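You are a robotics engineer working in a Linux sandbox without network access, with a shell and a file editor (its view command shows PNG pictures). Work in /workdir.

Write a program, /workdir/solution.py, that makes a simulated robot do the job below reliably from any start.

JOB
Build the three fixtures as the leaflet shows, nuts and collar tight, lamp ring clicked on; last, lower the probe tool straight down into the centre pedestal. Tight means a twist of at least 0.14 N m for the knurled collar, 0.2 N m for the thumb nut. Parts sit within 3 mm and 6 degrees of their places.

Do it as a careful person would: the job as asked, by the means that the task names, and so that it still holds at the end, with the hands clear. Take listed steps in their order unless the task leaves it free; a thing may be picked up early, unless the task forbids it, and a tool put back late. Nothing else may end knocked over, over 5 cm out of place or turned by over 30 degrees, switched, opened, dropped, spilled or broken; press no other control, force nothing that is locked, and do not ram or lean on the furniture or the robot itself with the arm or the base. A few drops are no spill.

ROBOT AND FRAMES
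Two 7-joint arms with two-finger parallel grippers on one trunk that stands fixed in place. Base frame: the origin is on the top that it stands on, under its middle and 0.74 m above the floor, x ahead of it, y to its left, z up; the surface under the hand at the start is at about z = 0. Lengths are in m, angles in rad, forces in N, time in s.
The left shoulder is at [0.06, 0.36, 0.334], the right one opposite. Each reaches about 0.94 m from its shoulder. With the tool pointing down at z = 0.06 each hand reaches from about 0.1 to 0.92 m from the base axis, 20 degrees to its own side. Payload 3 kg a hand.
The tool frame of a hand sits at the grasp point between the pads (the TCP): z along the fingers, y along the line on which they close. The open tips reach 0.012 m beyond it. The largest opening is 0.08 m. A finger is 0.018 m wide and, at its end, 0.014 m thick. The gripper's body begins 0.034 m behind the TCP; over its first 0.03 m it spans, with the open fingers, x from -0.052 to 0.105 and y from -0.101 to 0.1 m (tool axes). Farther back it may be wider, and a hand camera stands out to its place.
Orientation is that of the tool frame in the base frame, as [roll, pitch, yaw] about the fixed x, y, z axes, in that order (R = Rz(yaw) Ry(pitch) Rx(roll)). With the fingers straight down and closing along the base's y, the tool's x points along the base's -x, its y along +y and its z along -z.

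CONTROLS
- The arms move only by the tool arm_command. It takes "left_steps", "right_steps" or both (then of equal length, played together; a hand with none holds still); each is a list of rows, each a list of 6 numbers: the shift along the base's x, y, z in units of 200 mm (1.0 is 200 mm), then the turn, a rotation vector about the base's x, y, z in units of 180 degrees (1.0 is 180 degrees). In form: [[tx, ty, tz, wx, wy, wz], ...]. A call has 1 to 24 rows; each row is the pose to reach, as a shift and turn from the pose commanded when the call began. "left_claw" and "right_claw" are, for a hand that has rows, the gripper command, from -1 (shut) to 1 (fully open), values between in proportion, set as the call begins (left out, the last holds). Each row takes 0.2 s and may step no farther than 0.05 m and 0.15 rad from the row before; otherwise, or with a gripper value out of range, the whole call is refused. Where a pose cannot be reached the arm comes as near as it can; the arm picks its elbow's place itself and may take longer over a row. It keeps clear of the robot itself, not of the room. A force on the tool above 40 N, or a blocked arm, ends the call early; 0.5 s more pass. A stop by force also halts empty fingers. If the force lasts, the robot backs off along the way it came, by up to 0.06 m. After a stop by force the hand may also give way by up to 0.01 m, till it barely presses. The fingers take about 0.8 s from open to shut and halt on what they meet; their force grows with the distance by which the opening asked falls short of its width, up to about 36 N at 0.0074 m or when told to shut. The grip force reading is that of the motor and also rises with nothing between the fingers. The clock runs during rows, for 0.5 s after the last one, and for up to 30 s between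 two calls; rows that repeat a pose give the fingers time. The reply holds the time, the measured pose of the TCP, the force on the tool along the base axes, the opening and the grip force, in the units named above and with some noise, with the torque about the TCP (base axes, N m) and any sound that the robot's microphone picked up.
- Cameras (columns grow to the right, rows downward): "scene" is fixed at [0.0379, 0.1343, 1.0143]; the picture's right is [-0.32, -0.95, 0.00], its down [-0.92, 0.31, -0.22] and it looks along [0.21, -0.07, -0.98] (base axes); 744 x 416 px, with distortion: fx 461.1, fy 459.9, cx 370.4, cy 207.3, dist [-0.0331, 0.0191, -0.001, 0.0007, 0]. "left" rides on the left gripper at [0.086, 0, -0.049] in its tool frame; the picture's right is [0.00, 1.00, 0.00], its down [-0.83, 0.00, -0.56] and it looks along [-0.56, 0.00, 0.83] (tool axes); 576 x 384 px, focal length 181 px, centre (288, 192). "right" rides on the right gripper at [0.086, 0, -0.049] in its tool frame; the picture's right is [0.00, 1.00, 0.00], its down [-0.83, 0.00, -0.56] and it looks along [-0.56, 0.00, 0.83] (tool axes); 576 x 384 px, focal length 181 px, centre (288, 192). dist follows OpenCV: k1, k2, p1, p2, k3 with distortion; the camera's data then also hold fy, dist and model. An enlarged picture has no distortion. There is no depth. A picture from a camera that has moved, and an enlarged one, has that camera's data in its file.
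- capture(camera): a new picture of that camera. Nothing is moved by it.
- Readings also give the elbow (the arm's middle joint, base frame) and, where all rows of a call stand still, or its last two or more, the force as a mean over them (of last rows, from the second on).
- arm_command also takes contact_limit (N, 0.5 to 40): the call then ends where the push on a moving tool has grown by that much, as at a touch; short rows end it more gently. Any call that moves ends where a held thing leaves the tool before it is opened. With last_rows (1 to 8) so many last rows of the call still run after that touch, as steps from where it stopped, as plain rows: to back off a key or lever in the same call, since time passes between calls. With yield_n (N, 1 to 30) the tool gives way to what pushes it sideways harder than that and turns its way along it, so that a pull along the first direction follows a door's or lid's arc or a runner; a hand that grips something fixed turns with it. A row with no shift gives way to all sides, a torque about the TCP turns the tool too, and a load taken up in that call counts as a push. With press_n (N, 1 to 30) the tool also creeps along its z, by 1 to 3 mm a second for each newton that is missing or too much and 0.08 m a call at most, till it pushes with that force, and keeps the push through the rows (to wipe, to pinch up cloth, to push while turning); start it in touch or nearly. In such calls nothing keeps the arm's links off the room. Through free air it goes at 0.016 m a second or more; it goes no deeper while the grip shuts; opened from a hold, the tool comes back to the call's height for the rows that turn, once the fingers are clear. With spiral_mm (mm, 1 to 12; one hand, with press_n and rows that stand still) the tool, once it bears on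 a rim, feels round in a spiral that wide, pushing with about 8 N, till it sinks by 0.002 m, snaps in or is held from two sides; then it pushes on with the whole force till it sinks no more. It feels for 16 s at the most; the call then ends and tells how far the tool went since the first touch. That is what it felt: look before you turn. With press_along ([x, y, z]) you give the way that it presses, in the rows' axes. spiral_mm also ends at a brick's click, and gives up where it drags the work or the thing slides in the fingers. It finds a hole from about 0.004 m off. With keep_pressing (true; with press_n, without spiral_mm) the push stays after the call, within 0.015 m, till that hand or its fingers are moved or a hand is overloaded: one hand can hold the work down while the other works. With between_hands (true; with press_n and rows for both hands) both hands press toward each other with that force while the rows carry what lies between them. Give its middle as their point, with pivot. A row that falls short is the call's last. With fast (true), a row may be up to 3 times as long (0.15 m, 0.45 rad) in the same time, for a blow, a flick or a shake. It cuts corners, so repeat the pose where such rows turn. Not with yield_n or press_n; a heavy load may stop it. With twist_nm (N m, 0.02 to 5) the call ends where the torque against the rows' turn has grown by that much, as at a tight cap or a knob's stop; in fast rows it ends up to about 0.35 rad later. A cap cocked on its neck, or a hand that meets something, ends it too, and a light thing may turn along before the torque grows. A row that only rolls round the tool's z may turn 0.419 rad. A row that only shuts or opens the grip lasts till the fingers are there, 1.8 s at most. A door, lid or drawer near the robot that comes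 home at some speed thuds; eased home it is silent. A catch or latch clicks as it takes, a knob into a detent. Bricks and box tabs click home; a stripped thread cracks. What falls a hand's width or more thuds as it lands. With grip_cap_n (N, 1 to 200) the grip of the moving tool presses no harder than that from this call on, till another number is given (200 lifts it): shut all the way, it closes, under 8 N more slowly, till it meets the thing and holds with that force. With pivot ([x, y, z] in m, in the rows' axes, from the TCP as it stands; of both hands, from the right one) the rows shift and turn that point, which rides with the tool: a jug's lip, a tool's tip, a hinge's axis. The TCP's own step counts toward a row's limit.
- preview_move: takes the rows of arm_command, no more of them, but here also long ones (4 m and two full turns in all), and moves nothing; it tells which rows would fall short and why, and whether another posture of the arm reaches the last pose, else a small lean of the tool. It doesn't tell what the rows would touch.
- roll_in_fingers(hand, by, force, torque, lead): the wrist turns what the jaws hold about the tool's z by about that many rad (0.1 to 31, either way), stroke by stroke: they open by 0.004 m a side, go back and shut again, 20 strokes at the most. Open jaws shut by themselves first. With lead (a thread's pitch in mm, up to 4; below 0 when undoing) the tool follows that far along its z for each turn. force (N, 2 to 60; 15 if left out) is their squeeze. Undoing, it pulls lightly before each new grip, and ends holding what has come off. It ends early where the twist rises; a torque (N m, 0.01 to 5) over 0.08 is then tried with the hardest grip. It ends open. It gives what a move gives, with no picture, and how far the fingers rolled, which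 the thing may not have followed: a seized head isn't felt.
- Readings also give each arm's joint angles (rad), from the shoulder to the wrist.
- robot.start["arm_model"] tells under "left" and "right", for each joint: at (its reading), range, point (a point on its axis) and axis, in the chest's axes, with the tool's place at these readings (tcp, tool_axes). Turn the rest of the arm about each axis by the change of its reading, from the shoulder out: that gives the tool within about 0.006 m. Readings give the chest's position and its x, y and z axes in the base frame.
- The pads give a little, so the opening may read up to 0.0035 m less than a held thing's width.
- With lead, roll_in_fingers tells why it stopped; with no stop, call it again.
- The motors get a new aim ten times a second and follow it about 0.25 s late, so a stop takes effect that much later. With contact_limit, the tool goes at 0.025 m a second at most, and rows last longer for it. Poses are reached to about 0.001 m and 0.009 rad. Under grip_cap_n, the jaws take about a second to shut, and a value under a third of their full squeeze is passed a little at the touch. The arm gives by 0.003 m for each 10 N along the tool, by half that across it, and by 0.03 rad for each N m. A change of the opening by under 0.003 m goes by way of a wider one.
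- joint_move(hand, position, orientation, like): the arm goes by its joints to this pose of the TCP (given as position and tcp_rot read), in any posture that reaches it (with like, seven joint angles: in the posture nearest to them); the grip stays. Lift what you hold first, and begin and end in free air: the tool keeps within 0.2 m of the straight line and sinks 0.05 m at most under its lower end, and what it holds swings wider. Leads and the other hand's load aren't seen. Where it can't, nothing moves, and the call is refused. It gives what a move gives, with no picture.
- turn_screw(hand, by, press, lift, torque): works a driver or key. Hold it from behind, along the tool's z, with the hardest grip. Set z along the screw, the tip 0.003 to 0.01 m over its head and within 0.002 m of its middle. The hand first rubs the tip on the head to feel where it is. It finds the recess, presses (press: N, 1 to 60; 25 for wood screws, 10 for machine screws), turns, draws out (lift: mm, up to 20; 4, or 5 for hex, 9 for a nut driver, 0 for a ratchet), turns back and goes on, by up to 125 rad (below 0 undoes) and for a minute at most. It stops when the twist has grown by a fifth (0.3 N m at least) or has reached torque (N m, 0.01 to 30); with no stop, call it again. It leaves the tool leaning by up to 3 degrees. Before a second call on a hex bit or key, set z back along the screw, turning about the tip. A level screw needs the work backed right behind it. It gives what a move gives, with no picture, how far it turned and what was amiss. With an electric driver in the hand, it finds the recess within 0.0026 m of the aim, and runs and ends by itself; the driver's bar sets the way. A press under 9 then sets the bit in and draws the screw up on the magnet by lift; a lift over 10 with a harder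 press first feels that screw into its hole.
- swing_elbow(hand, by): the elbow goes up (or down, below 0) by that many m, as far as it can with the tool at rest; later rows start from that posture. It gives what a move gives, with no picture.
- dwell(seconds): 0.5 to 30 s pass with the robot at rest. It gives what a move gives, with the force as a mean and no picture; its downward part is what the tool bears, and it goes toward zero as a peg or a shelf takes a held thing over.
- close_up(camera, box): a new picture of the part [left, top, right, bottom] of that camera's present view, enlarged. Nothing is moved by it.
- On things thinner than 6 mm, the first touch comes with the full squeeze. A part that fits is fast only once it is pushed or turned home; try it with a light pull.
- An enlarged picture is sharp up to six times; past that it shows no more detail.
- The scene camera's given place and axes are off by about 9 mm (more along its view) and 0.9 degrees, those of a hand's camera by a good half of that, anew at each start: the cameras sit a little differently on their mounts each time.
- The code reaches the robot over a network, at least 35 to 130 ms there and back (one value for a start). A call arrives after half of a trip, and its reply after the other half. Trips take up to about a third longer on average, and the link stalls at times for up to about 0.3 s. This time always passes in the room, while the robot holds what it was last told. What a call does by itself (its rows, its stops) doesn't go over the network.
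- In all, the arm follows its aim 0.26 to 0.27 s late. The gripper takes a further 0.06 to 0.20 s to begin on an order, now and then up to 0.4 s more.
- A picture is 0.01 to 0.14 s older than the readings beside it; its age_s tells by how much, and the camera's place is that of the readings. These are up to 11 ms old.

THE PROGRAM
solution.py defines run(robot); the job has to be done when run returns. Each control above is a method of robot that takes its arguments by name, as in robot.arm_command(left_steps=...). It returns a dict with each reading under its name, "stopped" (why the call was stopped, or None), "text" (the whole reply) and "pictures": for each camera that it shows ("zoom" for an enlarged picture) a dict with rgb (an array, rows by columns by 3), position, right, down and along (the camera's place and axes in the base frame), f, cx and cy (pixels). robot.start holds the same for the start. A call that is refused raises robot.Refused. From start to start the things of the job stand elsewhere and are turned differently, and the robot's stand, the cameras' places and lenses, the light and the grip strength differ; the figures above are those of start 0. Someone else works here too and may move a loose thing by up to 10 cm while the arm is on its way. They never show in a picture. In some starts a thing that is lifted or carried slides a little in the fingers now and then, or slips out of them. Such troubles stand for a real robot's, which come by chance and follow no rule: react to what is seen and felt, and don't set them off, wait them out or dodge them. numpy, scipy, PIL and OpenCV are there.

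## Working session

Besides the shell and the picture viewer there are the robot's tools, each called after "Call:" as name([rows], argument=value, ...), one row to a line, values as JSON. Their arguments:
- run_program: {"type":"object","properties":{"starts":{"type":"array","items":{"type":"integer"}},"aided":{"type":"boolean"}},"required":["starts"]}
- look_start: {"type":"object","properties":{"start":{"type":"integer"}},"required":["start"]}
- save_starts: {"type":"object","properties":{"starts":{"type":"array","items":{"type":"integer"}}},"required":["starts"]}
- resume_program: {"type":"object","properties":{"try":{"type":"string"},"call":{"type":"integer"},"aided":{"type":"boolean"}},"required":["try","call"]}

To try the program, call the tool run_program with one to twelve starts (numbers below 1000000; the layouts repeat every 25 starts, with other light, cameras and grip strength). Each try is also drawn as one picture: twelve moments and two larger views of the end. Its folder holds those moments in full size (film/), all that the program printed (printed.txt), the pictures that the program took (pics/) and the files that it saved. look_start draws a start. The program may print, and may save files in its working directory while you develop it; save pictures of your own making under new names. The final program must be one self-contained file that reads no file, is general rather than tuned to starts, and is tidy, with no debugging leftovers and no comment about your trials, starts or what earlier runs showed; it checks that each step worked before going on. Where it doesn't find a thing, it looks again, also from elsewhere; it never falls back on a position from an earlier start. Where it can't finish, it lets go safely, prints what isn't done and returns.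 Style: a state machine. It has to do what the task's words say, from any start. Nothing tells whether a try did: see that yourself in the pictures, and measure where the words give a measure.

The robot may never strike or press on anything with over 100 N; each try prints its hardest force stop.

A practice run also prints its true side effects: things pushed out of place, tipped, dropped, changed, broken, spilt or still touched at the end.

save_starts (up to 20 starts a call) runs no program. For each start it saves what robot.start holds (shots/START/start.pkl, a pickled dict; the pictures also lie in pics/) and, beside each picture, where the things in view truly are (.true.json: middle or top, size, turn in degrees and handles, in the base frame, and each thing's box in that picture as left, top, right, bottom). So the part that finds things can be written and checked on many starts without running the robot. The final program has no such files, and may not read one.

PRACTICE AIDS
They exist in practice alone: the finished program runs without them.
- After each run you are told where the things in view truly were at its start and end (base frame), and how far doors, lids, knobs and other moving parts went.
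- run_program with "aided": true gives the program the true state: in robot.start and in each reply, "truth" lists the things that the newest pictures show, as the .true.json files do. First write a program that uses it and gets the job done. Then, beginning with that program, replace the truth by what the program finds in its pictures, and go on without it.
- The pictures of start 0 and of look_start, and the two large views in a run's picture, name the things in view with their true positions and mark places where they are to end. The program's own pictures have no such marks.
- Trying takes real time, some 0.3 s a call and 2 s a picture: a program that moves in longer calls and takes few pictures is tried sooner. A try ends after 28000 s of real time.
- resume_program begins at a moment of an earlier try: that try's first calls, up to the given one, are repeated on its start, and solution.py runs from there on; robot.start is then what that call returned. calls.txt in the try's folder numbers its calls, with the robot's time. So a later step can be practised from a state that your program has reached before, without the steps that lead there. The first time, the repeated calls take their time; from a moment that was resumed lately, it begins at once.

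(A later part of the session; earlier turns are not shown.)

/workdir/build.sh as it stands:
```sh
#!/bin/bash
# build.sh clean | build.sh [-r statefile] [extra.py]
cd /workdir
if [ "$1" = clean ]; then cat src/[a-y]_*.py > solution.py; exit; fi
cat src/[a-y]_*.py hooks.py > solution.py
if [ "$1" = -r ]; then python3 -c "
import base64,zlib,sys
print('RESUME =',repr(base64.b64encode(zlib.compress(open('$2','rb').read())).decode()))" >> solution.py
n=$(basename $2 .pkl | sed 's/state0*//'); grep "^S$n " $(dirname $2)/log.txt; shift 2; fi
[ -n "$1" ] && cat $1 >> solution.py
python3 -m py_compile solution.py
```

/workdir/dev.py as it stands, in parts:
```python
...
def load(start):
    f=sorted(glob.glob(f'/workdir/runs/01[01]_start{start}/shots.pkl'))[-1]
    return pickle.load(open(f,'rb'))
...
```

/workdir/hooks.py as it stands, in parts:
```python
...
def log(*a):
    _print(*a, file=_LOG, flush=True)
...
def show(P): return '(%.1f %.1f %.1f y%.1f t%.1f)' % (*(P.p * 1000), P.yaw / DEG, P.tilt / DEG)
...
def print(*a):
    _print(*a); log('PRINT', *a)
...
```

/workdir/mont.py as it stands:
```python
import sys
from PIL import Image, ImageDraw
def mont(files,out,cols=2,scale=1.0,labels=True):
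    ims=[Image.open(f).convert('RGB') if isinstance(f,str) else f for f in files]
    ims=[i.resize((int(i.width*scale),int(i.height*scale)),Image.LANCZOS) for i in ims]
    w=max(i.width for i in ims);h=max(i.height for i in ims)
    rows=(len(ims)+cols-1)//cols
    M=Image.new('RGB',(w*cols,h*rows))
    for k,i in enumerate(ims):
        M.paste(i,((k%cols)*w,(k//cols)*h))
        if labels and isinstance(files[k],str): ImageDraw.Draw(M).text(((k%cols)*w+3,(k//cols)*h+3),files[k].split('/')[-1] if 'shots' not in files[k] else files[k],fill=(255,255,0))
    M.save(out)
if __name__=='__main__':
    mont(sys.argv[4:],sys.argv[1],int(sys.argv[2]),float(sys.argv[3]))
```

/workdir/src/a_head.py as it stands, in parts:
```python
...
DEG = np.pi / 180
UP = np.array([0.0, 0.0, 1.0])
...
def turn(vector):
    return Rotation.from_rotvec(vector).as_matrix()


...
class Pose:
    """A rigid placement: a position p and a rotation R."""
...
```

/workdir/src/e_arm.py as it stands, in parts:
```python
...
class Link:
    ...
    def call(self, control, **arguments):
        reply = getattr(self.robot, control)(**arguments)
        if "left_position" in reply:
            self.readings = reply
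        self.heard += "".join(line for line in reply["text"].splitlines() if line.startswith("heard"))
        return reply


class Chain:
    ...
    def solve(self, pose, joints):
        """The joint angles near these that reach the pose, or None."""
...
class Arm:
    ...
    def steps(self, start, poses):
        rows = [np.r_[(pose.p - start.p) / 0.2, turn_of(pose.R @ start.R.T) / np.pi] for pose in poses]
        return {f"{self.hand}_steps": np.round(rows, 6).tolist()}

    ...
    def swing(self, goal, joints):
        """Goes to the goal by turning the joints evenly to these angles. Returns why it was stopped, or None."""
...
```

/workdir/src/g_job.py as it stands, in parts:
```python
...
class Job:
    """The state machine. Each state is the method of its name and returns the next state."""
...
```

```bash
cd /workdir && grep -h "roll_in" runs/0*/log.txt | sed -E "s/'//g; s/ T\[[^]]*\]//; s/ q\[[^]]*\]//" | cut -c1-330 | head -40; grep -l roll_in runs/0*/log.txt
```

```text
  *#143 t306 l0 roll_in_fingers {by: 31, force: 20, torque: 0.3, lead: 1.0} -> (310.2 35.9 45.3 y135.2 t0.8) o38.5 F[0.2, 0.6, -0.4] fingers rolled: 18.85 | strokes: 7
  *#144 t370 l0 roll_in_fingers {by: 31, force: 20, torque: 0.3, lead: 1.0} -> (310.0 35.9 42.5 y134.7 t0.7) o38.7 F[-0.2, -0.7, -0.4] fingers rolled: 15.708 | strokes: 6
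  *#145 t432 l0 roll_in_fingers {by: 31, force: 20, torque: 0.3, lead: 1.0} -> (310.1 36.1 42.0 y-120.5 t0.4) o38.7 F[-0.1, -0.1, -0.4] fingers rolled: 10.664 | strokes: 6 | stopped: the twist at the wrist rose to the torque asked for
  *#182 t544 r0 roll_in_fingers {by: 31, force: 20, torque: 0.3, lead: 1.0} -> (310.2 -208.8 48.1 y-125.0 t0.6) o38.0 F[0.6, -1.0, 0.1] fingers rolled: 18.151 | strokes: 7
  *#183 t608 r0 roll_in_fingers {by: 31, force: 20, torque: 0.3, lead: 1.0} -> (309.9 -209.1 45.5 y-125.2 t0.2) o37.9 F[-0.5, 0.4, 0.0] fingers rolled: 15.708 | strokes: 6
  *#184 t646 r0 roll_in_fingers {by: 31, force: 20, torque: 0.3, lead: 1.0} -> (310.0 -209.0 44.7 y-64.5 t0.0) o37.5 F[0.7, -1.0, -0.3] fingers rolled: 5.201 | strokes: 4 | stopped: the twist at the wrist rose to the torque asked for
  *#387 t959 r0 roll_in_fingers {by: 31, force: 20, torque: 0.21, lead: 1.0} -> (310.6 -50.2 98.9 y89.9 t0.5) o16.8 F[-0.7, -0.5, 0.6] stops so far: 2, the hardest at 40 N | fingers rolled: 2.618 | strokes: 2 | stopped: the grip shut on nothing
  *#297 t570 r0 roll_in_fingers {by: 31, force: 20, torque: 0.21, lead: 1.0} -> (310.3 -50.2 66.5 y-94.9 t0.6) o41.5 F[-0.4, -0.8, 0.3] fingers rolled: 18.151 | strokes: 7
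  *#298 t593 r0 roll_in_fingers {by: 31, force: 20, torque: 0.21, lead: 1.0} -> (309.8 -50.2 65.7 y49.8 t0.0) o41.3 F[0.7, -0.3, -0.2] fingers rolled: 0.367 | strokes: 2 | stopped: the twist at the wrist rose to the torque asked for
  *#301 t577 r0 roll_in_fingers {by: 31, force: 20, torque: 0.21, lead: 1.0} -> (310.3 -49.6 66.7 y-95.3 t1.0) o41.3 F[-0.1, -0.1, 0.1] fingers rolled: 18.151 | strokes: 7
  *#302 t600 r0 roll_in_fingers {by: 31, force: 20, torque: 0.21, lead: 1.0} -> (309.9 -49.5 65.8 y105.5 t1.0) o41.3 F[0.9, -0.2, 0.3] fingers rolled: 0.541 | strokes: 2 | stopped: the twist at the wrist rose to the torque asked for
  *#168 t383 l0 roll_in_fingers {by: 31, force: 20, torque: 0.3, lead: 1.0} -> (309.9 35.8 51.9 y74.2 t0.2) o37.4 F[0.0, 0.9, -0.6] fingers rolled: 19.897 | strokes: 7
  *#169 t445 l0 roll_in_fingers {by: 31, force: 20, torque: 0.3, lead: 1.0} -> (310.0 36.1 50.6 y73.6 t0.5) o37.4 F[0.0, -0.7, -0.5] fingers rolled: 15.708 | strokes: 6
  *#170 t509 l0 roll_in_fingers {by: 31, force: 20, torque: 0.3, lead: 1.0} -> (309.3 37.6 51.8 y73.5 t0.4) o37.0 F[0.1, 0.3, 0.1] fingers rolled: 15.708 | strokes: 6
  *#171 t573 l0 roll_in_fingers {by: 31, force: 20, torque: 0.3, lead: 1.0} -> (310.7 35.0 51.5 y73.3 t0.8) o37.9 F[-0.2, 0.2, 0.1] fingers rolled: 15.708 | strokes: 6
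  *#172 t636 l0 roll_in_fingers {by: 31, force: 20, torque: 0.3, lead: 1.0} -> (310.3 36.9 51.6 y73.0 t0.4) o38.1 F[-0.5, 0.1, -0.7] fingers rolled: 15.708 | strokes: 6
  *#146 t335 l0 roll_in_fingers {by: 31, force: 20, torque: 0.3, lead: 1.0} -> (309.9 36.3 55.2 y74.3 t0.8) o37.4 F[0.4, 0.4, -0.2] fingers rolled: 19.897 | strokes: 7
  *#147 t396 l0 roll_in_fingers {by: 31, force: 20, torque: 0.3, lead: 1.0} -> (310.0 36.7 53.1 y74.3 t0.7) o37.4 F[-0.4, 0.4, 0.1] fingers rolled: 15.708 | strokes: 6
  *#148 t460 l0 roll_in_fingers {by: 31, force: 20, torque: 0.3, lead: 1.0} -> (310.1 37.1 51.0 y-110.2 t1.2) o37.1 F[-0.5, -0.2, -0.4] fingers rolled: 9.896 | strokes: 6 | stopped: the twist at the wrist rose to the torque asked for
  *#189 t586 l0 roll_in_fingers {by: 31, force: 20, torque: 0.3, lead: 1.0} -> (310.0 -208.7 50.7 y69.4 t0.8) o37.5 F[-0.4, 0.4, -0.3] fingers rolled: 19.722 | strokes: 7
  *#190 t648 l0 roll_in_fingers {by: 31, force: 20, torque: 0.3, lead: 1.0} -> (310.1 -208.5 48.5 y69.1 t1.2) o37.5 F[-0.3, 0.5, -0.4] fingers rolled: 15.708 | strokes: 6
  *#191 t712 l0 roll_in_fingers {by: 31, force: 20, torque: 0.3, lead: 1.0} -> (309.9 -208.6 49.4 y134.3 t1.6) o37.3 F[-1.3, 0.6, -0.5] fingers rolled: 10.996 | strokes: 6 | stopped: the twist at the wrist rose to the torque asked for
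  *#130 t307 l0 roll_in_fingers {by: 31, force: 20, torque: 0.3, lead: 1.0} -> (310.0 36.5 51.1 y74.2 t1.0) o37.6 F[-0.7, -0.5, 0.4] fingers rolled: 19.897 | strokes: 7
  *#131 t368 l0 roll_in_fingers {by: 31, force: 20, torque: 0.3, lead: 1.0} -> (310.0 36.7 51.0 y73.2 t1.0) o37.7 F[-0.2, 0.3, 0.3] fingers rolled: 15.708 | strokes: 6
  *#132 t445 l0 roll_in_fingers {by: 31, force: 20, torque: 0.3, lead: 1.0} -> (309.9 35.9 52.1 y156.7 t1.8) o37.5 F[0.0, 0.6, -0.5] fingers rolled: 11.083 | strokes: 8
  *#133 t496 l0 roll_in_fingers {by: 31, force: 20, torque: 0.3, lead: 1.0} -> (309.7 37.5 54.2 y72.7 t1.7) o0.0 F[-0.6, 1.4, 3.4] stopped: the force on the tool passed its limit at 40 N (the readings are from after the stop) | fingers rolled: 10.263 | strokes: 7
  *#176 t385 l0 roll_in_fingers {by: 31, force: 20, torque: 0.3, lead: 1.0} -> (310.0 36.2 52.6 y74.7 t1.1) o37.3 F[0.4, 0.2, -0.1] fingers rolled: 19.897 | strokes: 7
  *#177 t447 l0 roll_in_fingers {by: 31, force: 20, torque: 0.3, lead: 1.0} -> (310.1 36.3 52.3 y74.2 t0.9) o37.3 F[0.7, 0.3, 0.2] fingers rolled: 15.708 | strokes: 6
  *#178 t484 l0 roll_in_fingers {by: 31, force: 20, torque: 0.3, lead: 1.0} -> (309.4 36.1 51.7 y173.4 t1.2) o37.2 F[-0.1, -0.3, -0.4] fingers rolled: 4.503 | strokes: 4 | stopped: the twist at the wrist rose to the torque asked for
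  *#225 t619 l0 roll_in_fingers {by: 31, force: 20, torque: 0.3, lead: 1.0} -> (309.8 -209.4 51.9 y69.3 t0.5) o37.8 F[0.4, 0.9, 0.2] fingers rolled: 19.722 | strokes: 7
  *#226 t681 l0 roll_in_fingers {by: 31, force: 20, torque: 0.3, lead: 1.0} -> (310.1 -209.2 49.9 y68.7 t0.7) o37.6 F[-0.4, -0.1, -0.2] fingers rolled: 15.708 | strokes: 6
  *#227 t721 l0 roll_in_fingers {by: 31, force: 20, torque: 0.3, lead: 1.0} -> (310.2 -208.8 50.3 y99.3 t0.7) o37.4 F[-0.3, -0.5, 0.5] fingers rolled: 5.707 | strokes: 4 | stopped: the twist at the wrist rose to the torque asked for
runs/017_start3/log.txt
runs/018_start3/log.txt
runs/026_start3/log.txt
runs/028_start3/log.txt
runs/029_start1/log.txt
runs/029_start2/log.txt
runs/029_start5/log.txt
runs/029_start6/log.txt
```

```bash
cd /workdir && ./lq runs/029_start2 "APPROACH first" 30; echo;  ./lq runs/029_start5 "APPROACH first" 12; echo; ./lq runs/029_start6 "APPROACH nest" 70
```

```text
S46 #128 APPROACH first thumb nut left w24 goal (309.8 35.9 24.0 y-45.0 t0.0) SEAT
    slid 0.97 0.97 [ 0.36  0.12 -0.42] [-0.   -0.05  0.  ]
  *#145 t270 l9  {cl: 7} -> (310.4 35.5 54.4 y-44.9 t0.1) o24.0 F[-0.9, 1.9, -1.1] TOUCH
  *#146 t335 l0 roll_in_fingers {by: 31, force: 20, torque: 0.3, lead: 1.0} -> (309.9 36.3 55.2 y74.3 t0.8) o37.4 F[0.4, 0.4, -0.2] fingers rolled: 19.897 | strokes: 7
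  *#147 t396 l0 roll_in_fingers {by: 31, force: 20, torque: 0.3, lead: 1.0} -> (310.0 36.7 53.1 y74.3 t0.7) o37.4 F[-0.4, 0.4, 0.1] fingers rolled: 15.708 | strokes: 6
  *#148 t460 l0 roll_in_fingers {by: 31, force: 20, torque: 0.3, lead: 1.0} -> (310.1 37.1 51.0 y-110.2 t1.2) o37.1 F[-0.5, -0.2, -0.4] fingers rolled: 9.896 | strokes: 6 | stopped: the twist at the wrist rose 
S52 #148 RELEASE first thumb nut height 3.65
S57 #151 APPROACH second thumb nut right w24 goal (190.0 -50.0 0.0 y95.3 t0.0) FETCH
  *#167 t491 r6  {cl: 3} -> (189.8 -50.0 24.0 y65.0 t14.8) o23.7 F[0.2, 0.4, -0.4] TOUCH
S60 #167 RELEASE second thumb nut height 0.10
S63 #170 APPROACH second thumb nut left w24 goal (309.7 -209.0 24.4 y90.0 t0.0) SEAT
    slid 0.98 0.98 [-0.08  0.11 -0.29] [-0.02 -0.01 -0.  ]
  *#188 t522 l9  {cl: 7} -> (310.4 -209.4 53.9 y-59.8 t0.2) o23.4 F[-0.4, 0.3, 0.7] TOUCH
  *#189 t586 l0 roll_in_fingers {by: 31, force: 20, torque: 0.3, lead: 1.0} -> (310.0 -208.7 50.7 y69.4 t0.8) o37.5 F[-0.4, 0.4, -0.3] fingers rolled: 19.722 | strokes: 7
  *#190 t648 l0 roll_in_fingers {by: 31, force: 20, torque: 0.3, lead: 1.0} -> (310.1 -208.5 48.5 y69.1 t1.2) o37.5 F[-0.3, 0.5, -0.4] fingers rolled: 15.708 | strokes: 6
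  *#191 t712 l0 roll_in_fingers {by: 31, force: 20, torque: 0.3, lead: 1.0} -> (309.9 -208.6 49.4 y134.3 t1.6) o37.3 F[-1.3, 0.6, -0.5] fingers rolled: 10.996 | strokes: 6 | stopped: the twist at the wrist rose
S69 #191 RELEASE second thumb nut height 1.45
S74 #194 APPROACH chrome barrel left w20 goal (310.0 82.1 15.8 y-90.0 t0.0) SEAT
  FIT28 in_hand chrome barrel sup 0.69 n246 d=[ 0.23  0.14 -0.27] (310.5 82.2 40.5 y-90.0 t0.4)
    slid 0.69 0.85 [ 2.52  0.37 -1.28] [ 0.74 -1.01 -0.  ]
  *#210 t738 l7  {cl: 7} -> (310.4 81.5 55.5 y-60.0 t0.0) o19.4 F[-0.5, 0.4, 0.8] TOUCH
  *#211 t740 l3  {press_n: 10, press_along: [0, 0, -1], spiral_mm: 2} -> (309.9 82.2 48.1 y-60.1 t0.1) o19.4 F[-0.2, 0.0, 1.2] the left: [-0.0004, 0.0004, -0.007] | SANK
S79 #211 RELEASE chrome barrel height -0.14
S83 #214 INSPECT steel plate 
S85 #220 GIVE_UP steel plate 
PRINT Stopped at the steel plate: there is no way to grip it.
PRINT Not done: steel plate, brass core, blue ring, spring contact, green cell, pedestal barrel, knurled collar, lamp ring, reader housing, key tool, stylus tool, probe tool

S44 #113 APPROACH first thumb nut left w24 goal (309.9 36.4 24.0 y-45.0 t0.0) SEAT
    slid 0.97 0.97 [ 0.31 -0.08 -0.49] [-0.   -0.07  0.  ]
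  *#129 t244 l9  {cl: 7} -> (309.9 36.3 53.9 y-44.7 t0.0) o23.6 F[0.4, 0.7, 0.8] TOUCH
  *#130 t307 l0 roll_in_fingers {by: 31, force: 20, torque: 0.3, lead: 1.0} -> (310.0 36.5 51.1 y74.2 t1.0) o37.6 F[-0.7, -0.5, 0.4] fingers rolled: 19.897 | strokes: 7
  *#131 t368 l0 roll_in_fingers {by: 31, force: 20, torque: 0.3, lead: 1.0} -> (310.0 36.7 51.0 y73.2 t1.0) o37.7 F[-0.2, 0.3, 0.3] fingers rolled: 15.708 | strokes: 6
  *#132 t445 l0 roll_in_fingers {by: 31, force: 20, torque: 0.3, lead: 1.0} -> (309.9 35.9 52.1 y156.7 t1.8) o37.5 F[0.0, 0.6, -0.5] fingers rolled: 11.083 | strokes: 8
  *#133 t496 l0 roll_in_fingers {by: 31, force: 20, torque: 0.3, lead: 1.0} -> (309.7 37.5 54.2 y72.7 t1.7) o0.0 F[-0.6, 1.4, 3.4] stopped: 40N!
S50 #133 RELEASE first thumb nut height 7.13
PRINT first thumb nut: it is not firmly in its place
S52 #136 INSPECT first thumb nut 
S54 #148 APPROACH first thumb nut left w24 goal (309.9 36.4 24.0 y-45.0 t0.0) SEAT
  *#160 t546 l2   -> (309.6 35.4 78.8 y-44.8 t0.1) o0.1 F[-0.3, 0.2, -0.1] the held thing left the tool

S32 #99 APPROACH nest base right w-8 goal (207.3 -249.0 -0.1 y-70.2 t0.0) DRAG
  FIT13 refine nest base sup 0.64 n266 d=[-0.23 -0.76 -0.21] (204.4 -289.6 -0.3 y109.6 t0.0)
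S33 #103 DRAG nest base 
  *#108 t214 r4  {cl: 3} -> (205.2 -290.0 23.8 y25.7 t35.0) o0.1 F[0.0, -1.3, 2.2] TOUCH
  *#109 t216 r8  {press_n: 5, press_along: [0, 0, -1]} -> (208.5 -249.0 23.8 y25.7 t35.0) o0.1 F[0.1, -1.7, 4.7] 
  FIT14 refine nest base sup 0.53 n266 d=[-5.24 -8.44 -0.05] (203.1 -257.5 -0.3 y-70.4 t0.2)
PRINT nest base: it is not where it was left
S35 #111 SEARCH nest base 
  FIT15 refine nest base sup 0.47 n851 d=[-1.82 -3.27  0.01] (206.5 -252.3 -0.2 y-70.6 t0.1)
S37 #117 APPROACH nest base right w52 goal (165.0 -25.0 0.0 y-90.1 t0.0) FETCH
  FIT17 refine nest base sup 0.62 n266 d=[ 0.21 -0.53 -0.14] (205.2 -263.4 -0.3 y109.6 t0.1)
  *#130 t253 r6  {cl: 3} -> (165.1 9.8 15.4 y90.1 t45.1) o51.5 F[-0.2, -0.2, 0.5] TOUCH
S40 #130 RELEASE nest base height 0.15
S43 #133 APPROACH nest base left w52 goal (309.8 -172.0 11.7 y-90.1 t0.0) SEAT
  *#134 t260 r13   -> (166.8 76.8 80.0 y90.1 t45.1) o59.4 F[-0.7, 0.2, 0.4] right hand out of reach, approached as far as the arm can: row 3 (row 3: the arm would meet the other arm; short by 0.017 m and 0.0 ra
  *REFUSED joint_move it found no way there; nothing moved
S45 #135 APPROACH nest base right w52 goal (309.8 -172.0 11.7 y-90.1 t0.0) SEAT
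  FIT20 refine nest base sup 0.66 n298 d=[ 0.11 -0.04 -0.26] (165.4 -25.1 -0.3 y90.2 t0.0)
    slid 0.93 0.92 [ 0.86 -0.05 -0.39] [-0.04 -0.12  0.06]
  *#152 t289 r14  {cl: 7} -> (309.8 -172.8 26.1 y90.1 t0.1) o51.6 F[0.1, 0.0, -0.5] TOUCH
S50 #152 RELEASE nest base height -0.48
S55 #155 APPROACH first thumb nut left w24 goal (310.0 36.2 24.0 y-45.1 t0.0) SEAT
    slid 0.98 0.99 [ 0.95 -0.17 -0.41] [ 0.07  0.07 -0.  ]
  *#175 t320 l9  {cl: 7} -> (309.8 36.1 53.7 y-45.0 t0.3) o23.5 F[0.2, 1.3, 0.2] TOUCH
  *#176 t385 l0 roll_in_fingers {by: 31, force: 20, torque: 0.3, lead: 1.0} -> (310.0 36.2 52.6 y74.7 t1.1) o37.3 F[0.4, 0.2, -0.1] fingers rolled: 19.897 | strokes: 7
  *#177 t447 l0 roll_in_fingers {by: 31, force: 20, torque: 0.3, lead: 1.0} -> (310.1 36.3 52.3 y74.2 t0.9) o37.3 F[0.7, 0.3, 0.2] fingers rolled: 15.708 | strokes: 6
  *#178 t484 l0 roll_in_fingers {by: 31, force: 20, torque: 0.3, lead: 1.0} -> (309.4 36.1 51.7 y173.4 t1.2) o37.2 F[-0.1, -0.3, -0.4] fingers rolled: 4.503 | strokes: 4 | stopped: the twist at the wrist rose t
S61 #178 RELEASE first thumb nut height 4.51
S66 #181 APPROACH second thumb nut right w24 goal (215.0 -50.0 0.0 y67.9 t0.0) FETCH
  *#199 t521 r6  {cl: 3} -> (215.0 -48.9 23.4 y7.8 t15.0) o23.7 F[-0.7, 0.8, -0.2] TOUCH
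S69 #199 RELEASE second thumb nut height -0.10
S72 #202 APPROACH second thumb nut left w24 goal (309.8 -208.7 24.4 y44.9 t0.0) SEAT
    slid 0.97 0.98 [ 0.44 -0.14 -0.56] [ 0.1  -0.01 -0.  ]
  *#224 t556 l9  {cl: 7} -> (309.9 -209.0 53.9 y-60.0 t0.2) o23.6 F[-0.9, -0.2, 0.0] TOUCH
  *#225 t619 l0 roll_in_fingers {by: 31, force: 20, torque: 0.3, lead: 1.0} -> (309.8 -209.4 51.9 y69.3 t0.5) o37.8 F[0.4, 0.9, 0.2] fingers rolled: 19.722 | strokes: 7
  *#226 t681 l0 roll_in_fingers {by: 31, force: 20, torque: 0.3, lead: 1.0} -> (310.1 -209.2 49.9 y68.7 t0.7) o37.6 F[-0.4, -0.1, -0.2] fingers rolled: 15.708 | strokes: 6
  *#227 t721 l0 roll_in_fingers {by: 31, force: 20, torque: 0.3, lead: 1.0} -> (310.2 -208.8 50.3 y99.3 t0.7) o37.4 F[-0.3, -0.5, 0.5] fingers rolled: 5.707 | strokes: 4 | stopped: the twist at the wrist rose t
S78 #227 RELEASE second thumb nut height 2.51
S83 #230 APPROACH chrome barrel left w20 goal (309.9 82.2 15.9 y-90.1 t0.0) SEAT
  FIT32 in_hand chrome barrel sup 0.74 n244 d=[ 0.3  -0.54 -0.12] (309.1 82.9 38.9 y-90.1 t0.6)
    slid 0.74 0.88 [ 2.99  0.16 -1.42] [ 0.73 -0.76  0.  ]
  *#245 t748 l7  {cl: 7} -> (310.1 81.5 48.2 y-60.1 t0.6) o19.5 F[-0.2, 0.3, 0.5] TOUCH
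S88 #245 RELEASE chrome barrel height 0.10
S92 #248 INSPECT steel plate 
S94 #254 APPROACH steel plate right w38 goal (309.8 81.2 23.6 y89.9 t0.0) SEAT
  *REFUSED joint_move it found no way there; nothing moved
S96 #258 APPROACH steel plate right w38 goal (190.0 50.0 0.0 y-90.1 t0.0) FETCH
  FIT36 refine steel plate sup 0.49 n268 d=[-0.79  2.56  0.04] (312.9 255.7 -0.9 y92.1 t9.8)
PRINT steel plate: it is not where it was
S97 #263 SEARCH steel plate 
S98 #274 INSPECT steel plate 
S100 #280 APPROACH steel plate left w-8 goal (303.4 214.5 0.3 y91.5 t7.1) DRAG
S101 #284 DRAG steel plate 
  *#286 t832 l4  {cl: 3} -> (306.7 253.4 22.1 y-22.8 t35.1) o0.1 F[0.5, -0.2, 0.7] TOUCH
  *#287 t834 l7  {press_n: 5, press_along: [0, 0, -1]} -> (297.8 214.6 21.8 y-22.8 t35.2) o0.1 F[-0.6, 2.3, 4.2] 
  FIT40 refine steel plate sup 0.30 n212 d=[ 2.09  9.17 -0.  ] (305.1 223.7 0.3 y88.9 t7.1)
PRINT steel plate: it is not where it was left
S103 #289 SEARCH steel plate 
  FIT41 refine steel plate sup 0.22 n716 d=[ 4.17 -0.72 -0.  ] (307.2 213.8 0.3 y86.4 t7.1)
S104 #295 INSPECT steel plate 
S106 #301 APPROACH steel plate right w38 goal (309.8 81.2 23.6 y89.9 t0.0) SEAT
    slid 0.85 0.92 [-0.33  0.03  0.78] [ 0.16 -0.34 -0.14]
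  FIT45 refine rotary base sup 0.79 n223 d=[ 0.46  0.87 -0.1 ] (310.2 68.0 11.5 y-90.4 t0.1)
  *#321 t892 r15  {cl: 7} -> (310.3 82.7 37.8 y90.3 t0.6) o36.9 F[-1.1, 0.0, 0.7] TOUCH
S111 #321 RELEASE steel plate height 0.32
S116 #324 APPROACH brass core left w18 goal (310.0 81.6 28.8 y-90.1 t0.0) SEAT
    slid 0.94 0.96 [ 1.13 -0.24 -0.37] [ 0.79 -0.97  0.  ]
  *#347 t930 l13  {cl: 7} -> (309.9 81.2 66.8 y-45.2 t0.5) o16.5 F[1.7, -0.6, 1.0] TOUCH
S121 #347 RELEASE brass core height 0.22
S126 #350 APPROACH blue ring left w-8 goal (193.3 267.1 -0.1 y0.0 t0.0) DRAG
```

```bash
cd /workdir && sed -n '/^S44 /,/^S49 /p' runs/029_start0/log.txt | cut -c1-220 | head -22;  grep -B2 -A9 "FIT22" runs/029_start0/log.txt | cut -c1-200; python3 mont.py v/a.png 2 1 runs/029_start0/fit022.jpg runs/029_start0/fit023.jpg
```

```text
S44 #116 APPROACH first thumb nut real 404 left grip (0.0 0.0 23.0 y-15.0 t0.0) w24 goal (309.8 36.1 24.0 y-30.0 t0.0) SEAT
   #117 t230 l4   -> (309.5 -139.1 164.4 y-90.3 t0.1) o59.2 F[-0.6, 0.2, -0.5] T[-0.01, 0.0, 0.02] q[1.0,0.3,0.1,2.2,-0.0,0.7,-0.4] 
   #118 t233 l0 joint_move  -> (489.8 369.1 163.9 y-15.0 t0.2) o59.2 F[0.0, -0.1, -0.6] T[0.02, 0.01, 0.01] q[0.1,-0.0,-0.2,2.6,-0.0,0.6,-0.3] 
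   #119 preview ok
   #120 t234 l5  {'left_claw': -0.19} -> (489.7 369.8 67.8 y-15.1 t0.2) o32.4 F[0.6, 0.7, -0.1] T[-0.03, -0.05, -0.01] q[0.1,0.2,-0.1,2.6,0.1,0.3,-0.4] 
  FIT16 refine first thumb nut sup 0.98 n255 d=[1.04 0.28 0.01] (491.2 369.4 0.0 y0.1 t0.0)
S45 #121 GRASP first thumb nut real 412 
   #122 t237 l5   -> (491.2 369.2 32.2 y-15.1 t0.2) o32.4 F[0.0, -0.1, 0.4] T[0.01, -0.02, -0.01] q[0.1,0.4,-0.1,2.6,0.1,0.2,-0.4] 
  *#123 t238 l4  {'contact_limit': 6} -> (490.9 369.1 23.7 y-15.1 t0.1) o32.4 F[1.2, 0.6, -0.5] T[-0.03, 0.03, -0.01] q[0.1,0.4,-0.1,2.6,0.1,0.2,-0.4] 
   #124 t239 l1  {'left_claw': -1.0} -> (490.9 369.1 23.6 y-15.1 t0.1) o23.5 F[-0.8, 0.0, -0.6] T[0.01, 0.01, 0.01] q[0.1,0.4,-0.1,2.6,0.1,0.2,-0.4] 
S46 #124 CARRY first thumb nut real 414 
   #125 t242 l4   -> (490.9 369.2 105.8 y-15.1 t0.1) o23.5 F[-0.7, 0.4, -0.3] T[0.02, -0.01, 0.01] q[0.1,0.1,-0.1,2.6,0.0,0.4,-0.3] 
  *#126 t244 l0 joint_move  -> (310.4 37.0 106.9 y-45.0 t0.5) o0.1 F[-0.8, 0.1, 0.4] T[-0.01, -0.01, 0.03] q[0.8,0.1,0.1,2.7,-0.1,0.4,0.2] stopped: the held thing left the tool
S47 #126 RECOVER first thumb nut real 419 
   #127 t245 l3   -> (310.5 37.2 151.6 y-45.0 t0.5) o0.1 F[-0.5, -0.4, 0.2] T[-0.03, 0.0, -0.01] q[0.8,-0.1,0.1,2.7,0.0,0.5,0.1] 
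PRINT first thumb nut: it slipped out of the fingers
S48 #127 SEARCH first thumb nut real 420 
   #128 t247 l0 joint_move  -> (315.5 30.0 219.2 y-52.2 t25.0) o0.1 F[0.1, -0.4, -0.1] T[-0.01, 0.02, 0.0] q[0.8,0.0,0.1,2.3,-0.0,1.2,0.0] 
   #129 t249 l4  {'left_claw': 1.0} -> (315.6 30.1 219.3 y-52.2 t25.0) o80.0 F[-0.7, -0.1, 0.7] T[-0.01, 0.02, -0.01] q[0.8,0.0,0.1,2.3,-0.0,1.2,0.0] 
  FIT17 refine first thumb nut sup 0.00 n0 d=[-3. -3.  0.] (488.2 366.4 0.0 y0.1 t0.0)
   #134 t253 l0 joint_move  -> (473.9 328.7 249.9 y-16.0 t12.3) o80.0 F[0.2, -0.7, -0.1] T[-0.02, -0.01, 0.01] q[0.0,-0.2,0.1,2.4,-0.0,1.1,-0.2] 
   #135 t255 l0 joint_move  -> (359.9 640.2 279.9 y20.3 t0.2) o80.0 F[0.4, 0.1, 0.1] T[0.0, -0.02, -0.01] q[-0.7,-0.4,-0.0,2.6,-0.0,0.9,-0.4] 
   #167 preview ok
   #168 t298 l3  {'left_claw': -0.19} -> (455.8 238.1 65.3 y-0.2 t25.1) o32.1 F[0.1, -0.2, 0.4] T[0.0, -0.01, 0.02] q[0.3,0.3,-0.0,2.4,0.2,0.9,0.1] 
  FIT22 refine first thumb nut sup 0.78 n206 d=[-1.78  0.47  0.01] (435.0 239.5 -0.1 y0.0 t0.0)
S51 #169 GRASP first thumb nut real 472 
   #170 t300 l5   -> (438.6 238.9 31.3 y-0.2 t25.1) o32.1 F[0.0, 0.3, 0.1] T[0.0, -0.03, 0.0] q[0.3,0.4,-0.0,2.4,0.2,0.8,0.1] 
  *#171 t302 l4  {'contact_limit': 6} -> (435.0 238.8 24.2 y-0.2 t25.1) o32.1 F[-0.4, -0.1, 0.0] T[-0.02, -0.02, -0.02] q[0.3,0.4,-0.0,2.4,0.2,0.7,0.1] 
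   #172 t303 l1  {'left_claw': -1.0} -> (435.9 238.3 25.3 y-0.3 t25.0) o13.8 F[0.7, -0.6, 3.3] T[-0.07, -0.05, -0.01] q[0.3,0.4,-0.0,2.4,0.2,0.7,0.1] 
   #173 t304 l1  {'left_claw': -0.19} -> (435.2 239.6 24.3 y-0.2 t25.0) o32.4 F[0.0, -0.1, 0.4] T[-0.02, -0.03, -0.04] q[0.3,0.4,-0.0,2.4,0.2,0.7,0.1] 
   #174 t305 l3   -> (453.2 239.0 65.1 y-0.2 t24.9) o32.4 F[-0.5, -0.5, 0.5] T[0.0, 0.02, 0.0] q[0.3,0.3,-0.0,2.4,0.2,0.9,0.1] 
PRINT first thumb nut: the fingers did not close on it
S52 #174 APPROACH first thumb nut real 476 left grip (0.0 0.0 24.4 y0.0 t25.0) w24 goal (440.0 375.0 0.0 y20.1 t0.0) FETCH
   #175 t306 l0 joint_move  -> (454.2 238.4 64.9 y-0.2 t25.0) o32.4 F[0.6, 0.0, -0.9] T[-0.02, -0.03, 0.01] q[0.3,0.3,-0.0,2.4,0.2,0.9,0.1] 
```

View /workdir/v/a.png

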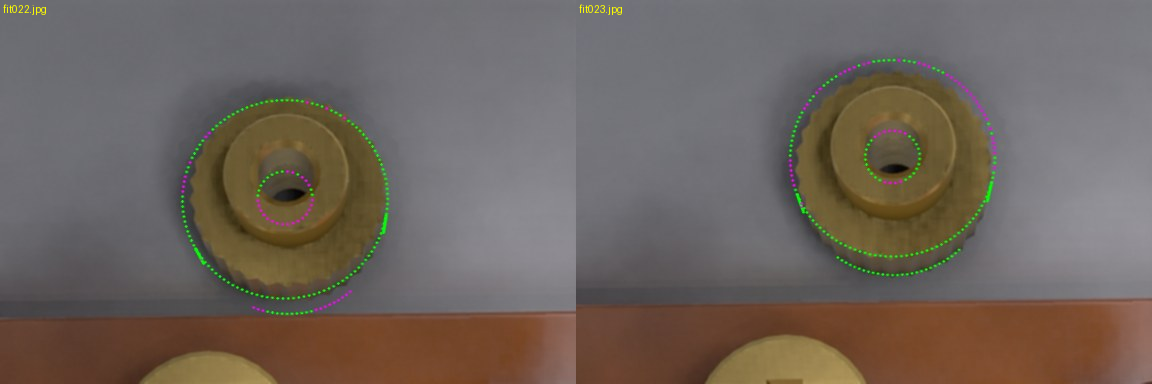

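```bash
cd /workdir && grep -E "FIT(3[4-9]|4[0-3]) |plate stand|steel plate \(" runs/029_start6/log.txt | cut -c1-150;  sed -n '/^S126 /,/^S130 /p' runs/029_start6/log.txt | cut -c1-200 | grep -v preview | head; ./lq runs/029_start7 "APPROACH nest" 16; python3 mont.py v/a.png 3 0.8 runs/029_start6/fit0{35,36,38,40,42,43}.jpg
```

```text
     steel plate (312.6 253.1 -6.4 y91.6 t6.3)
     plate stand (330.7 212.7 -0.0 y90.2 t0.0)
  FIT34 refine chrome barrel sup 0.96 n266 d=[-0.   -0.03  0.05] (310.0 81.6 15.8 y-90.1 t0.0)
  FIT35 slanted steel plate sup 0.91 n468 d=[ 1.02 -0.05  5.43] (313.7 253.1 -0.9 y91.9 t9.8)
  FIT36 refine steel plate sup 0.49 n268 d=[-0.79  2.56  0.04] (312.9 255.7 -0.9 y92.1 t9.8)
  FIT37 refine steel plate sup 0.91 n762 d=[-0.33  0.45  0.01] (313.3 253.5 -0.9 y91.7 t9.8)
  FIT38 slanted steel plate sup 0.88 n512 d=[ 0.13 -0.05  0.7 ] (312.3 253.5 0.3 y91.5 t7.1)
  FIT39 refine steel plate sup 0.89 n223 d=[-0.08 -0.1  -0.01] (312.2 253.4 0.3 y91.5 t7.1)
  FIT40 refine steel plate sup 0.30 n212 d=[ 2.09  9.17 -0.  ] (305.1 223.7 0.3 y88.9 t7.1)
  FIT41 refine steel plate sup 0.22 n716 d=[ 4.17 -0.72 -0.  ] (307.2 213.8 0.3 y86.4 t7.1)
  FIT42 slanted steel plate sup 0.92 n511 d=[-0.14 -0.32  0.74] (295.8 237.1 0.3 y139.7 t5.1)
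  FIT43 refine steel plate sup 0.91 n262 d=[-0.66  0.88 -0.  ] (295.1 238.0 0.3 y139.9 t5.0)
S126 #350 APPROACH blue ring real 1028 left grip (9.0 -2.1 21.8 y-34.9 t50.0) w-8 goal (193.3 267.1 -0.1 y0.0 t0.0) DRAG
   #351 t936 l0 joint_move  -> (197.5 268.2 50.6 y-34.6 t50.0) o25.5 F[0.3, -0.8, -0.2] T[0.0, 0.02, -0.02] q[0.6,0.2,0.0,2.8,-0.0,1.0,0.0] 
   #353 t938 l3  {'left_claw': -1.0} -> (197.6 268.0 50.6 y-34.6 t50.0) o0.0 F[-0.2, 0.0, 1.0] T[0.0, -0.01, 0.01] q[0.6,0.2,0.0,2.8,-0.0,1.0,0.0] 
  FIT51 refine blue ring sup 0.98 n268 d=[-0.2  -0.33 -0.03] (160.3 289.6 -0.1 y0.0 t0.0)
PRINT blue ring: it needs another grip
S127 #354 PLAN blue ring real 1032 
S128 #354 APPROACH blue ring real 1034 left grip (9.0 -2.1 21.8 y-35.1 t50.0) w-8 goal (193.1 266.6 -0.1 y0.0 t0.0) DRAG
   #355 t942 l0 joint_move  -> (197.5 267.9 50.6 y-35.1 t50.0) o0.0 F[0.1, -0.6, 0.8] T[0.01, 0.0, -0.03] q[0.6,0.2,0.0,2.8,-0.0,1.0,0.0] 
   #357 t943 l3  {'left_claw': -1.0} -> (197.5 268.0 50.6 y-35.1 t50.0) o0.0 F[-0.8, -0.7, -0.1] T[0.01, 0.0, -0.04] q[0.6,0.2,0.0,2.8,-0.0,1.0,0.0] 
  FIT52 refine blue ring sup 0.97 n268 d=[-0.3   0.16 -0.01] (160.0 289.8 -0.1 y0.0 t0.0)
S32 #98 APPROACH nest base right w-8 goal (203.2 -275.9 0.0 y-83.8 t0.0) DRAG
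  FIT13 refine nest base sup 0.63 n266 d=[ 0.17  0.03 -0.25] (185.1 -333.0 -0.3 y96.1 t0.1)
S33 #106 DRAG nest base 
  *#109 t224 r4  {cl: 3} -> (189.3 -332.2 23.3 y12.2 t50.1) o0.0 F[-0.4, -0.1, 0.2] TOUCH
  *#110 t227 r11  {press_n: 5, press_along: [0, 0, -1]} -> (207.7 -275.7 23.1 y12.3 t49.9) o0.0 F[0.2, -0.8, 5.2] 
  FIT14 refine nest base sup 0.17 n263 d=[-9.45  0.7  -0.  ] (194.7 -275.7 -0.2 y-88.2 t0.1)
PRINT nest base: it is not where it was left
S35 #112 SEARCH nest base 
  FIT15 refine nest base sup 0.16 n855 d=[-2.73 -3.16 -0.  ] (201.5 -279.6 -0.2 y-89.0 t0.1)
S37 #118 APPROACH nest base right w-8 goal (204.1 -251.5 -0.0 y-77.8 t0.0) DRAG
  FIT17 refine nest base sup 0.63 n266 d=[-0.3  -0.19 -0.26] (193.7 -310.8 -0.3 y102.1 t0.0)
PRINT nest base: it needs another grip
S39 #122 APPROACH nest base right w-8 goal (203.9 -251.7 -0.2 y-77.9 t0.1) DRAG
  FIT19 refine nest base sup 0.62 n266 d=[ 0.01  0.01 -0.18] (193.7 -310.8 -0.4 y102.1 t0.1)
PRINT nest base: it needs another grip
S41 #126 APPROACH nest base right w-8 goal (203.9 -251.7 -0.4 y-77.9 t0.2) DRAG
```

View /workdir/v/a.png

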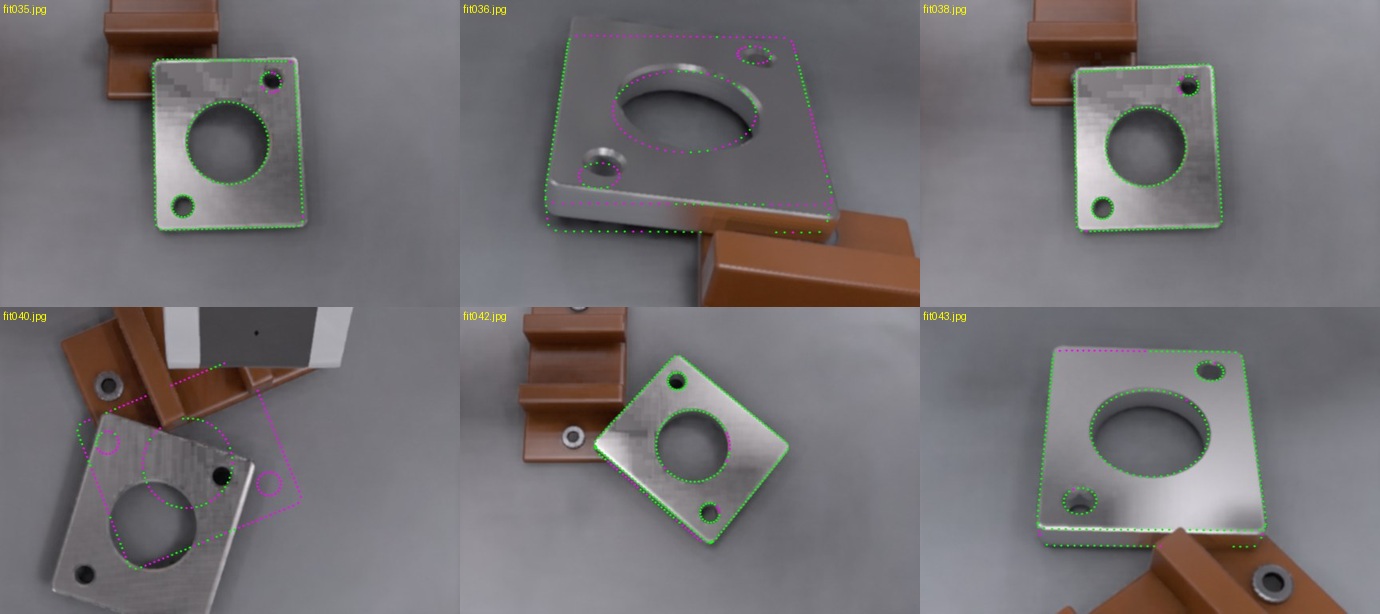

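```bash
cd /workdir && cat t4.py | head -50; python3 - <<'E'
import pickle,numpy as np
s=pickle.load(open('/workdir/shots/0/start.pkl','rb'))
np.set_printoptions(precision=2,suppress=True)
for h in ('left','right'):
    m=s['arm_model'][h]; print(np.array(m['range']).T); print(np.array(m['axis']).round(1).tolist()); print(np.array(m['point']).round(3).tolist())
E
```

```text
from dev import *
import time,sys
class FakeRobot:
    def __init__(s,st): s.start=pickle.load(open(f'shots/{st}/start.pkl','rb'))
_old=open('t4old.py').read() if os.path.exists('t4old.py') else ''
def job_of(st):
    job=Job(FakeRobot(st)); sc=job.scene
    ks={k.name:k for k in [BASE_PLATE,LEAFLET,PARTS_RACK,TOOL_RACK,STAND]+[s.part for s in STEPS]}
    for n,(p,R) in pickle.load(open(f'cache/map{st}.pkl','rb')).items(): sc[ks[n]]=Pose(p,R)
    if STAND not in sc.things: sc[STAND]=Pose.level((0.33,0.213,0),-90*DEG)
    return job
if __name__=='__main__':
  cv2.setNumThreads(1)
  for st in map(int,sys.argv[1:]):
    job=job_of(st); sc=job.scene; out=[]; t0=time.time()
    for job.done,step in enumerate(STEPS):
        s=step.part.name[:6]; t1=time.time()
        for k in range(4):
            pose=sc[step.part]; r=job.plan(); p=job.chosen
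            if r is not State.APPROACH: s+=' %s(%.0f,%.0f)'%(r.name,*pose.p[:2]*1000); break
            if p.purpose is Purpose.SEAT:
                g=[room(x*p.grip.pose,p.grip.width+CLEARANCE,sc.obstacles(step.part))*1000 for x in(pose,p.goal)]
                s+=' %s'%(p.arm.hand[0].upper())+(' gap%.0f/%.0f'%tuple(g) if min(g)<5 else ''); break
            s+=' %s-%s%.0f'%(p.purpose.name.lower(),p.arm.hand[0],p.grip.pose.tilt/DEG)+(str(((p.goal.p-pose.p)[:2]*1000).round()) if p.purpose is Purpose.DRAG else ''); sc[step.part]=p.goal
        sc[step.part]=Pose.level((sc[step.host]*step.seat).p,-90*DEG); (len(s)>9 or time.time()-t1>4) and out.append(s+' %.0fs'%(time.time()-t1))
    print(st,'; '.join(out),'%.0fs'%(time.time()-t0),flush=True)
[[-2.86 -1.73 -2.86  0.1  -2.86 -0.58 -3.65]
 [ 2.86  1.73  2.86  3.04  2.86  3.12  2.08]]
[[0.0, 0.0, -1.0], [0.0, 1.0, 0.0], [0.3, -0.0, -1.0], [0.0, 1.0, 0.0], [-0.8, 0.0, 0.5], [0.0, 1.0, 0.0], [0.0, 0.0, 1.0]]
[[0.06, 0.36, 0.0], [0.06, 0.36, 0.0], [-0.033, 0.362, 0.302], [0.046, 0.359, 0.326], [0.413, 0.346, 0.188], [0.413, 0.346, 0.188], [0.501, 0.343, 0.081]]
[[-2.86 -1.73 -2.86  0.1  -2.86 -0.58 -3.65]
 [ 2.86  1.73  2.86  3.04  2.86  3.12  2.08]]
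[[0.0, 0.0, 1.0], [-0.4, 0.9, 0.0], [0.4, 0.2, 0.9], [-0.5, 0.9, 0.0], [0.8, 0.4, -0.4], [-0.5, 0.9, 0.0], [0.0, 0.0, -1.0]]
[[0.06, -0.36, 0.0], [0.06, -0.36, 0.0], [0.2, -0.296, 0.276], [0.264, -0.262, 0.236], [0.606, -0.082, 0.163], [0.606, -0.082, 0.163], [0.683, -0.041, 0.056]]
```

```bash
cd /workdir && cat > x.py <<'E'
def run(robot):
    job = Job(robot); L, R = job.arms; link = job.link
    def aimed(p, side, tilt, roll):
        return Pose(p, turn([-side * tilt * DEG, 0, 0]) @ turn(UP * roll * DEG))
    def ik(arm, pose):
        best = None
        for q5 in (-1.5, 1.5):
            for q7 in (-2.3, -0.8, 0.7):
                q = arm.chain.solve(pose, np.array([0, -0.2, 0, 2.2, q5, 1.5, q7]))
                if q is not None:
                    m = np.minimum(q - arm.chain.low, arm.chain.high - q).min()
                    if best is None or m > best[0]: best = m, q
        return best and best[1]
    def rows(arm, a, b, n, **k):
        poses = [Pose(a.p + (b.p - a.p) * t, a.R) for t in np.linspace(0, 1, n + 1)[1:]]
        r = link.call('preview_move', **arm.steps(a, poses)); log('PRE', r['text'][:400])
        r = link.call('arm_command', **arm.steps(a, poses), **k)
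    P = np.array([0.33, 0, 0.27])
    for (t1, r1, t2, r2, back) in ((90, 90, 90, 0, 0.008), (67, 90, 67, 0, 0.01), (45, 90, 45, 0, 0.012), (45, 90, 45, -90, 0.03)):
        a, b = aimed(P, 1, t1, r1), aimed(P, -1, t2, r2)
        a, b = a * Pose(UP * back), b * Pose(UP * back)
        log('CONFIG', t1, r1, t2, r2)
        for arm, pose in ((L, a), (R, b)):
            far = pose * Pose(UP * 0.07)
            q = ik(arm, far); log('q', q)
            log(arm.swing(far, q)); link.call('arm_command', **arm.steps(far, [far]), **{arm.hand + '_claw': -0.35})
        rows(L, a * Pose(UP * 0.07), a, 7, contact_limit=5)
        rows(R, b * Pose(UP * 0.07), b, 14, contact_limit=5)
        link.call('capture', camera='scene'); link.call('capture', camera='right')
        log('gap', show(L.pose), show(R.pose), show(b))
        rows(L, L.pose, a * Pose(UP * 0.09), 7)
        rows(R, R.pose, b * Pose(UP * 0.09), 7)
E
./build.sh x.py
```

```text
(no output)
```

Call:
run_program(starts=[3])

```text
start 3: the program ran to its end; ended at 80 s after 63 calls; force stops 0; side effects: none; picture: runs/030_start3/film.png
truly, at the start (base frame, m): rotary base middle [0.136, 0.098, 0.009], turned -124.0 degrees; steel plate middle [0.323, 0.257, 0.004], turned -94.0 degrees; chrome barrel middle [0.405, 0.288, 0.022], turned -90.0 degrees; blue ring middle [0.234, 0.194, 0.005], turned -59.0 degrees; brass core middle [0.405, 0.246, 0.02], turned -90.0 degrees; trial key tool middle [0.405, -0.325, 0.056], turned -90.0 degrees; pedestal block middle [0.318, -0.467, 0.02], turned -74.0 degrees; green cell middle [0.422, 0.374, 0.013], turned -102.0 degrees; spring contact middle [0.405, 0.204, 0.024], turned -90.0 degrees; pedestal barrel middle [0.405, 0.162, 0.035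], turned -90.0 degrees; trial probe tool middle [0.405, -0.269, 0.047], turned -90.0 degrees; nest base middle [0.249, -0.306, 0.006], turned -98.0 degrees; reader housing middle [0.337, -0.328, 0.007], turned -101.0 degrees; trial stylus tool middle [0.405, -0.381, 0.047], turned -90.0 degrees; knurled collar middle [0.226, 0.26, 0.007], turned -88.0 degrees; lamp ring middle [0.297, 0.406, 0.005], turned -109.0 degrees
truly, at the end (base frame, m): rotary base middle [0.136, 0.098, 0.009], turned -124.0 degrees; steel plate middle [0.323, 0.257, 0.004], turned -94.0 degrees; chrome barrel middle [0.405, 0.288, 0.022], turned -90.0 degrees; blue ring middle [0.234, 0.194, 0.005], turned -59.0 degrees; brass core middle [0.405, 0.246, 0.02], turned -90.0 degrees; trial key tool middle [0.405, -0.325, 0.056], turned -90.0 degrees; pedestal block middle [0.318, -0.467, 0.02], turned -74.0 degrees; green cell middle [0.422, 0.374, 0.013], turned -102.0 degrees; spring contact middle [0.405, 0.204, 0.024], turned -90.0 degrees; pedestal barrel middle [0.405, 0.162, 0.035], turned -90.0 degrees; trial probe tool middle [0.405, -0.269, 0.047], turned -90.0 degrees; nest base middle [0.249, -0.306, 0.006], turned -98.0 degrees; reader housing middle [0.337, -0.328, 0.007], turned -101.0 degrees; trial stylus tool middle [0.405, -0.381, 0.047], turned -90.0 degrees; knurled collar middle [0.226, 0.26, 0.007], turned -88.0 degrees; lamp ring middle [0.297, 0.406, 0.005], turned -109.0 degrees
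```

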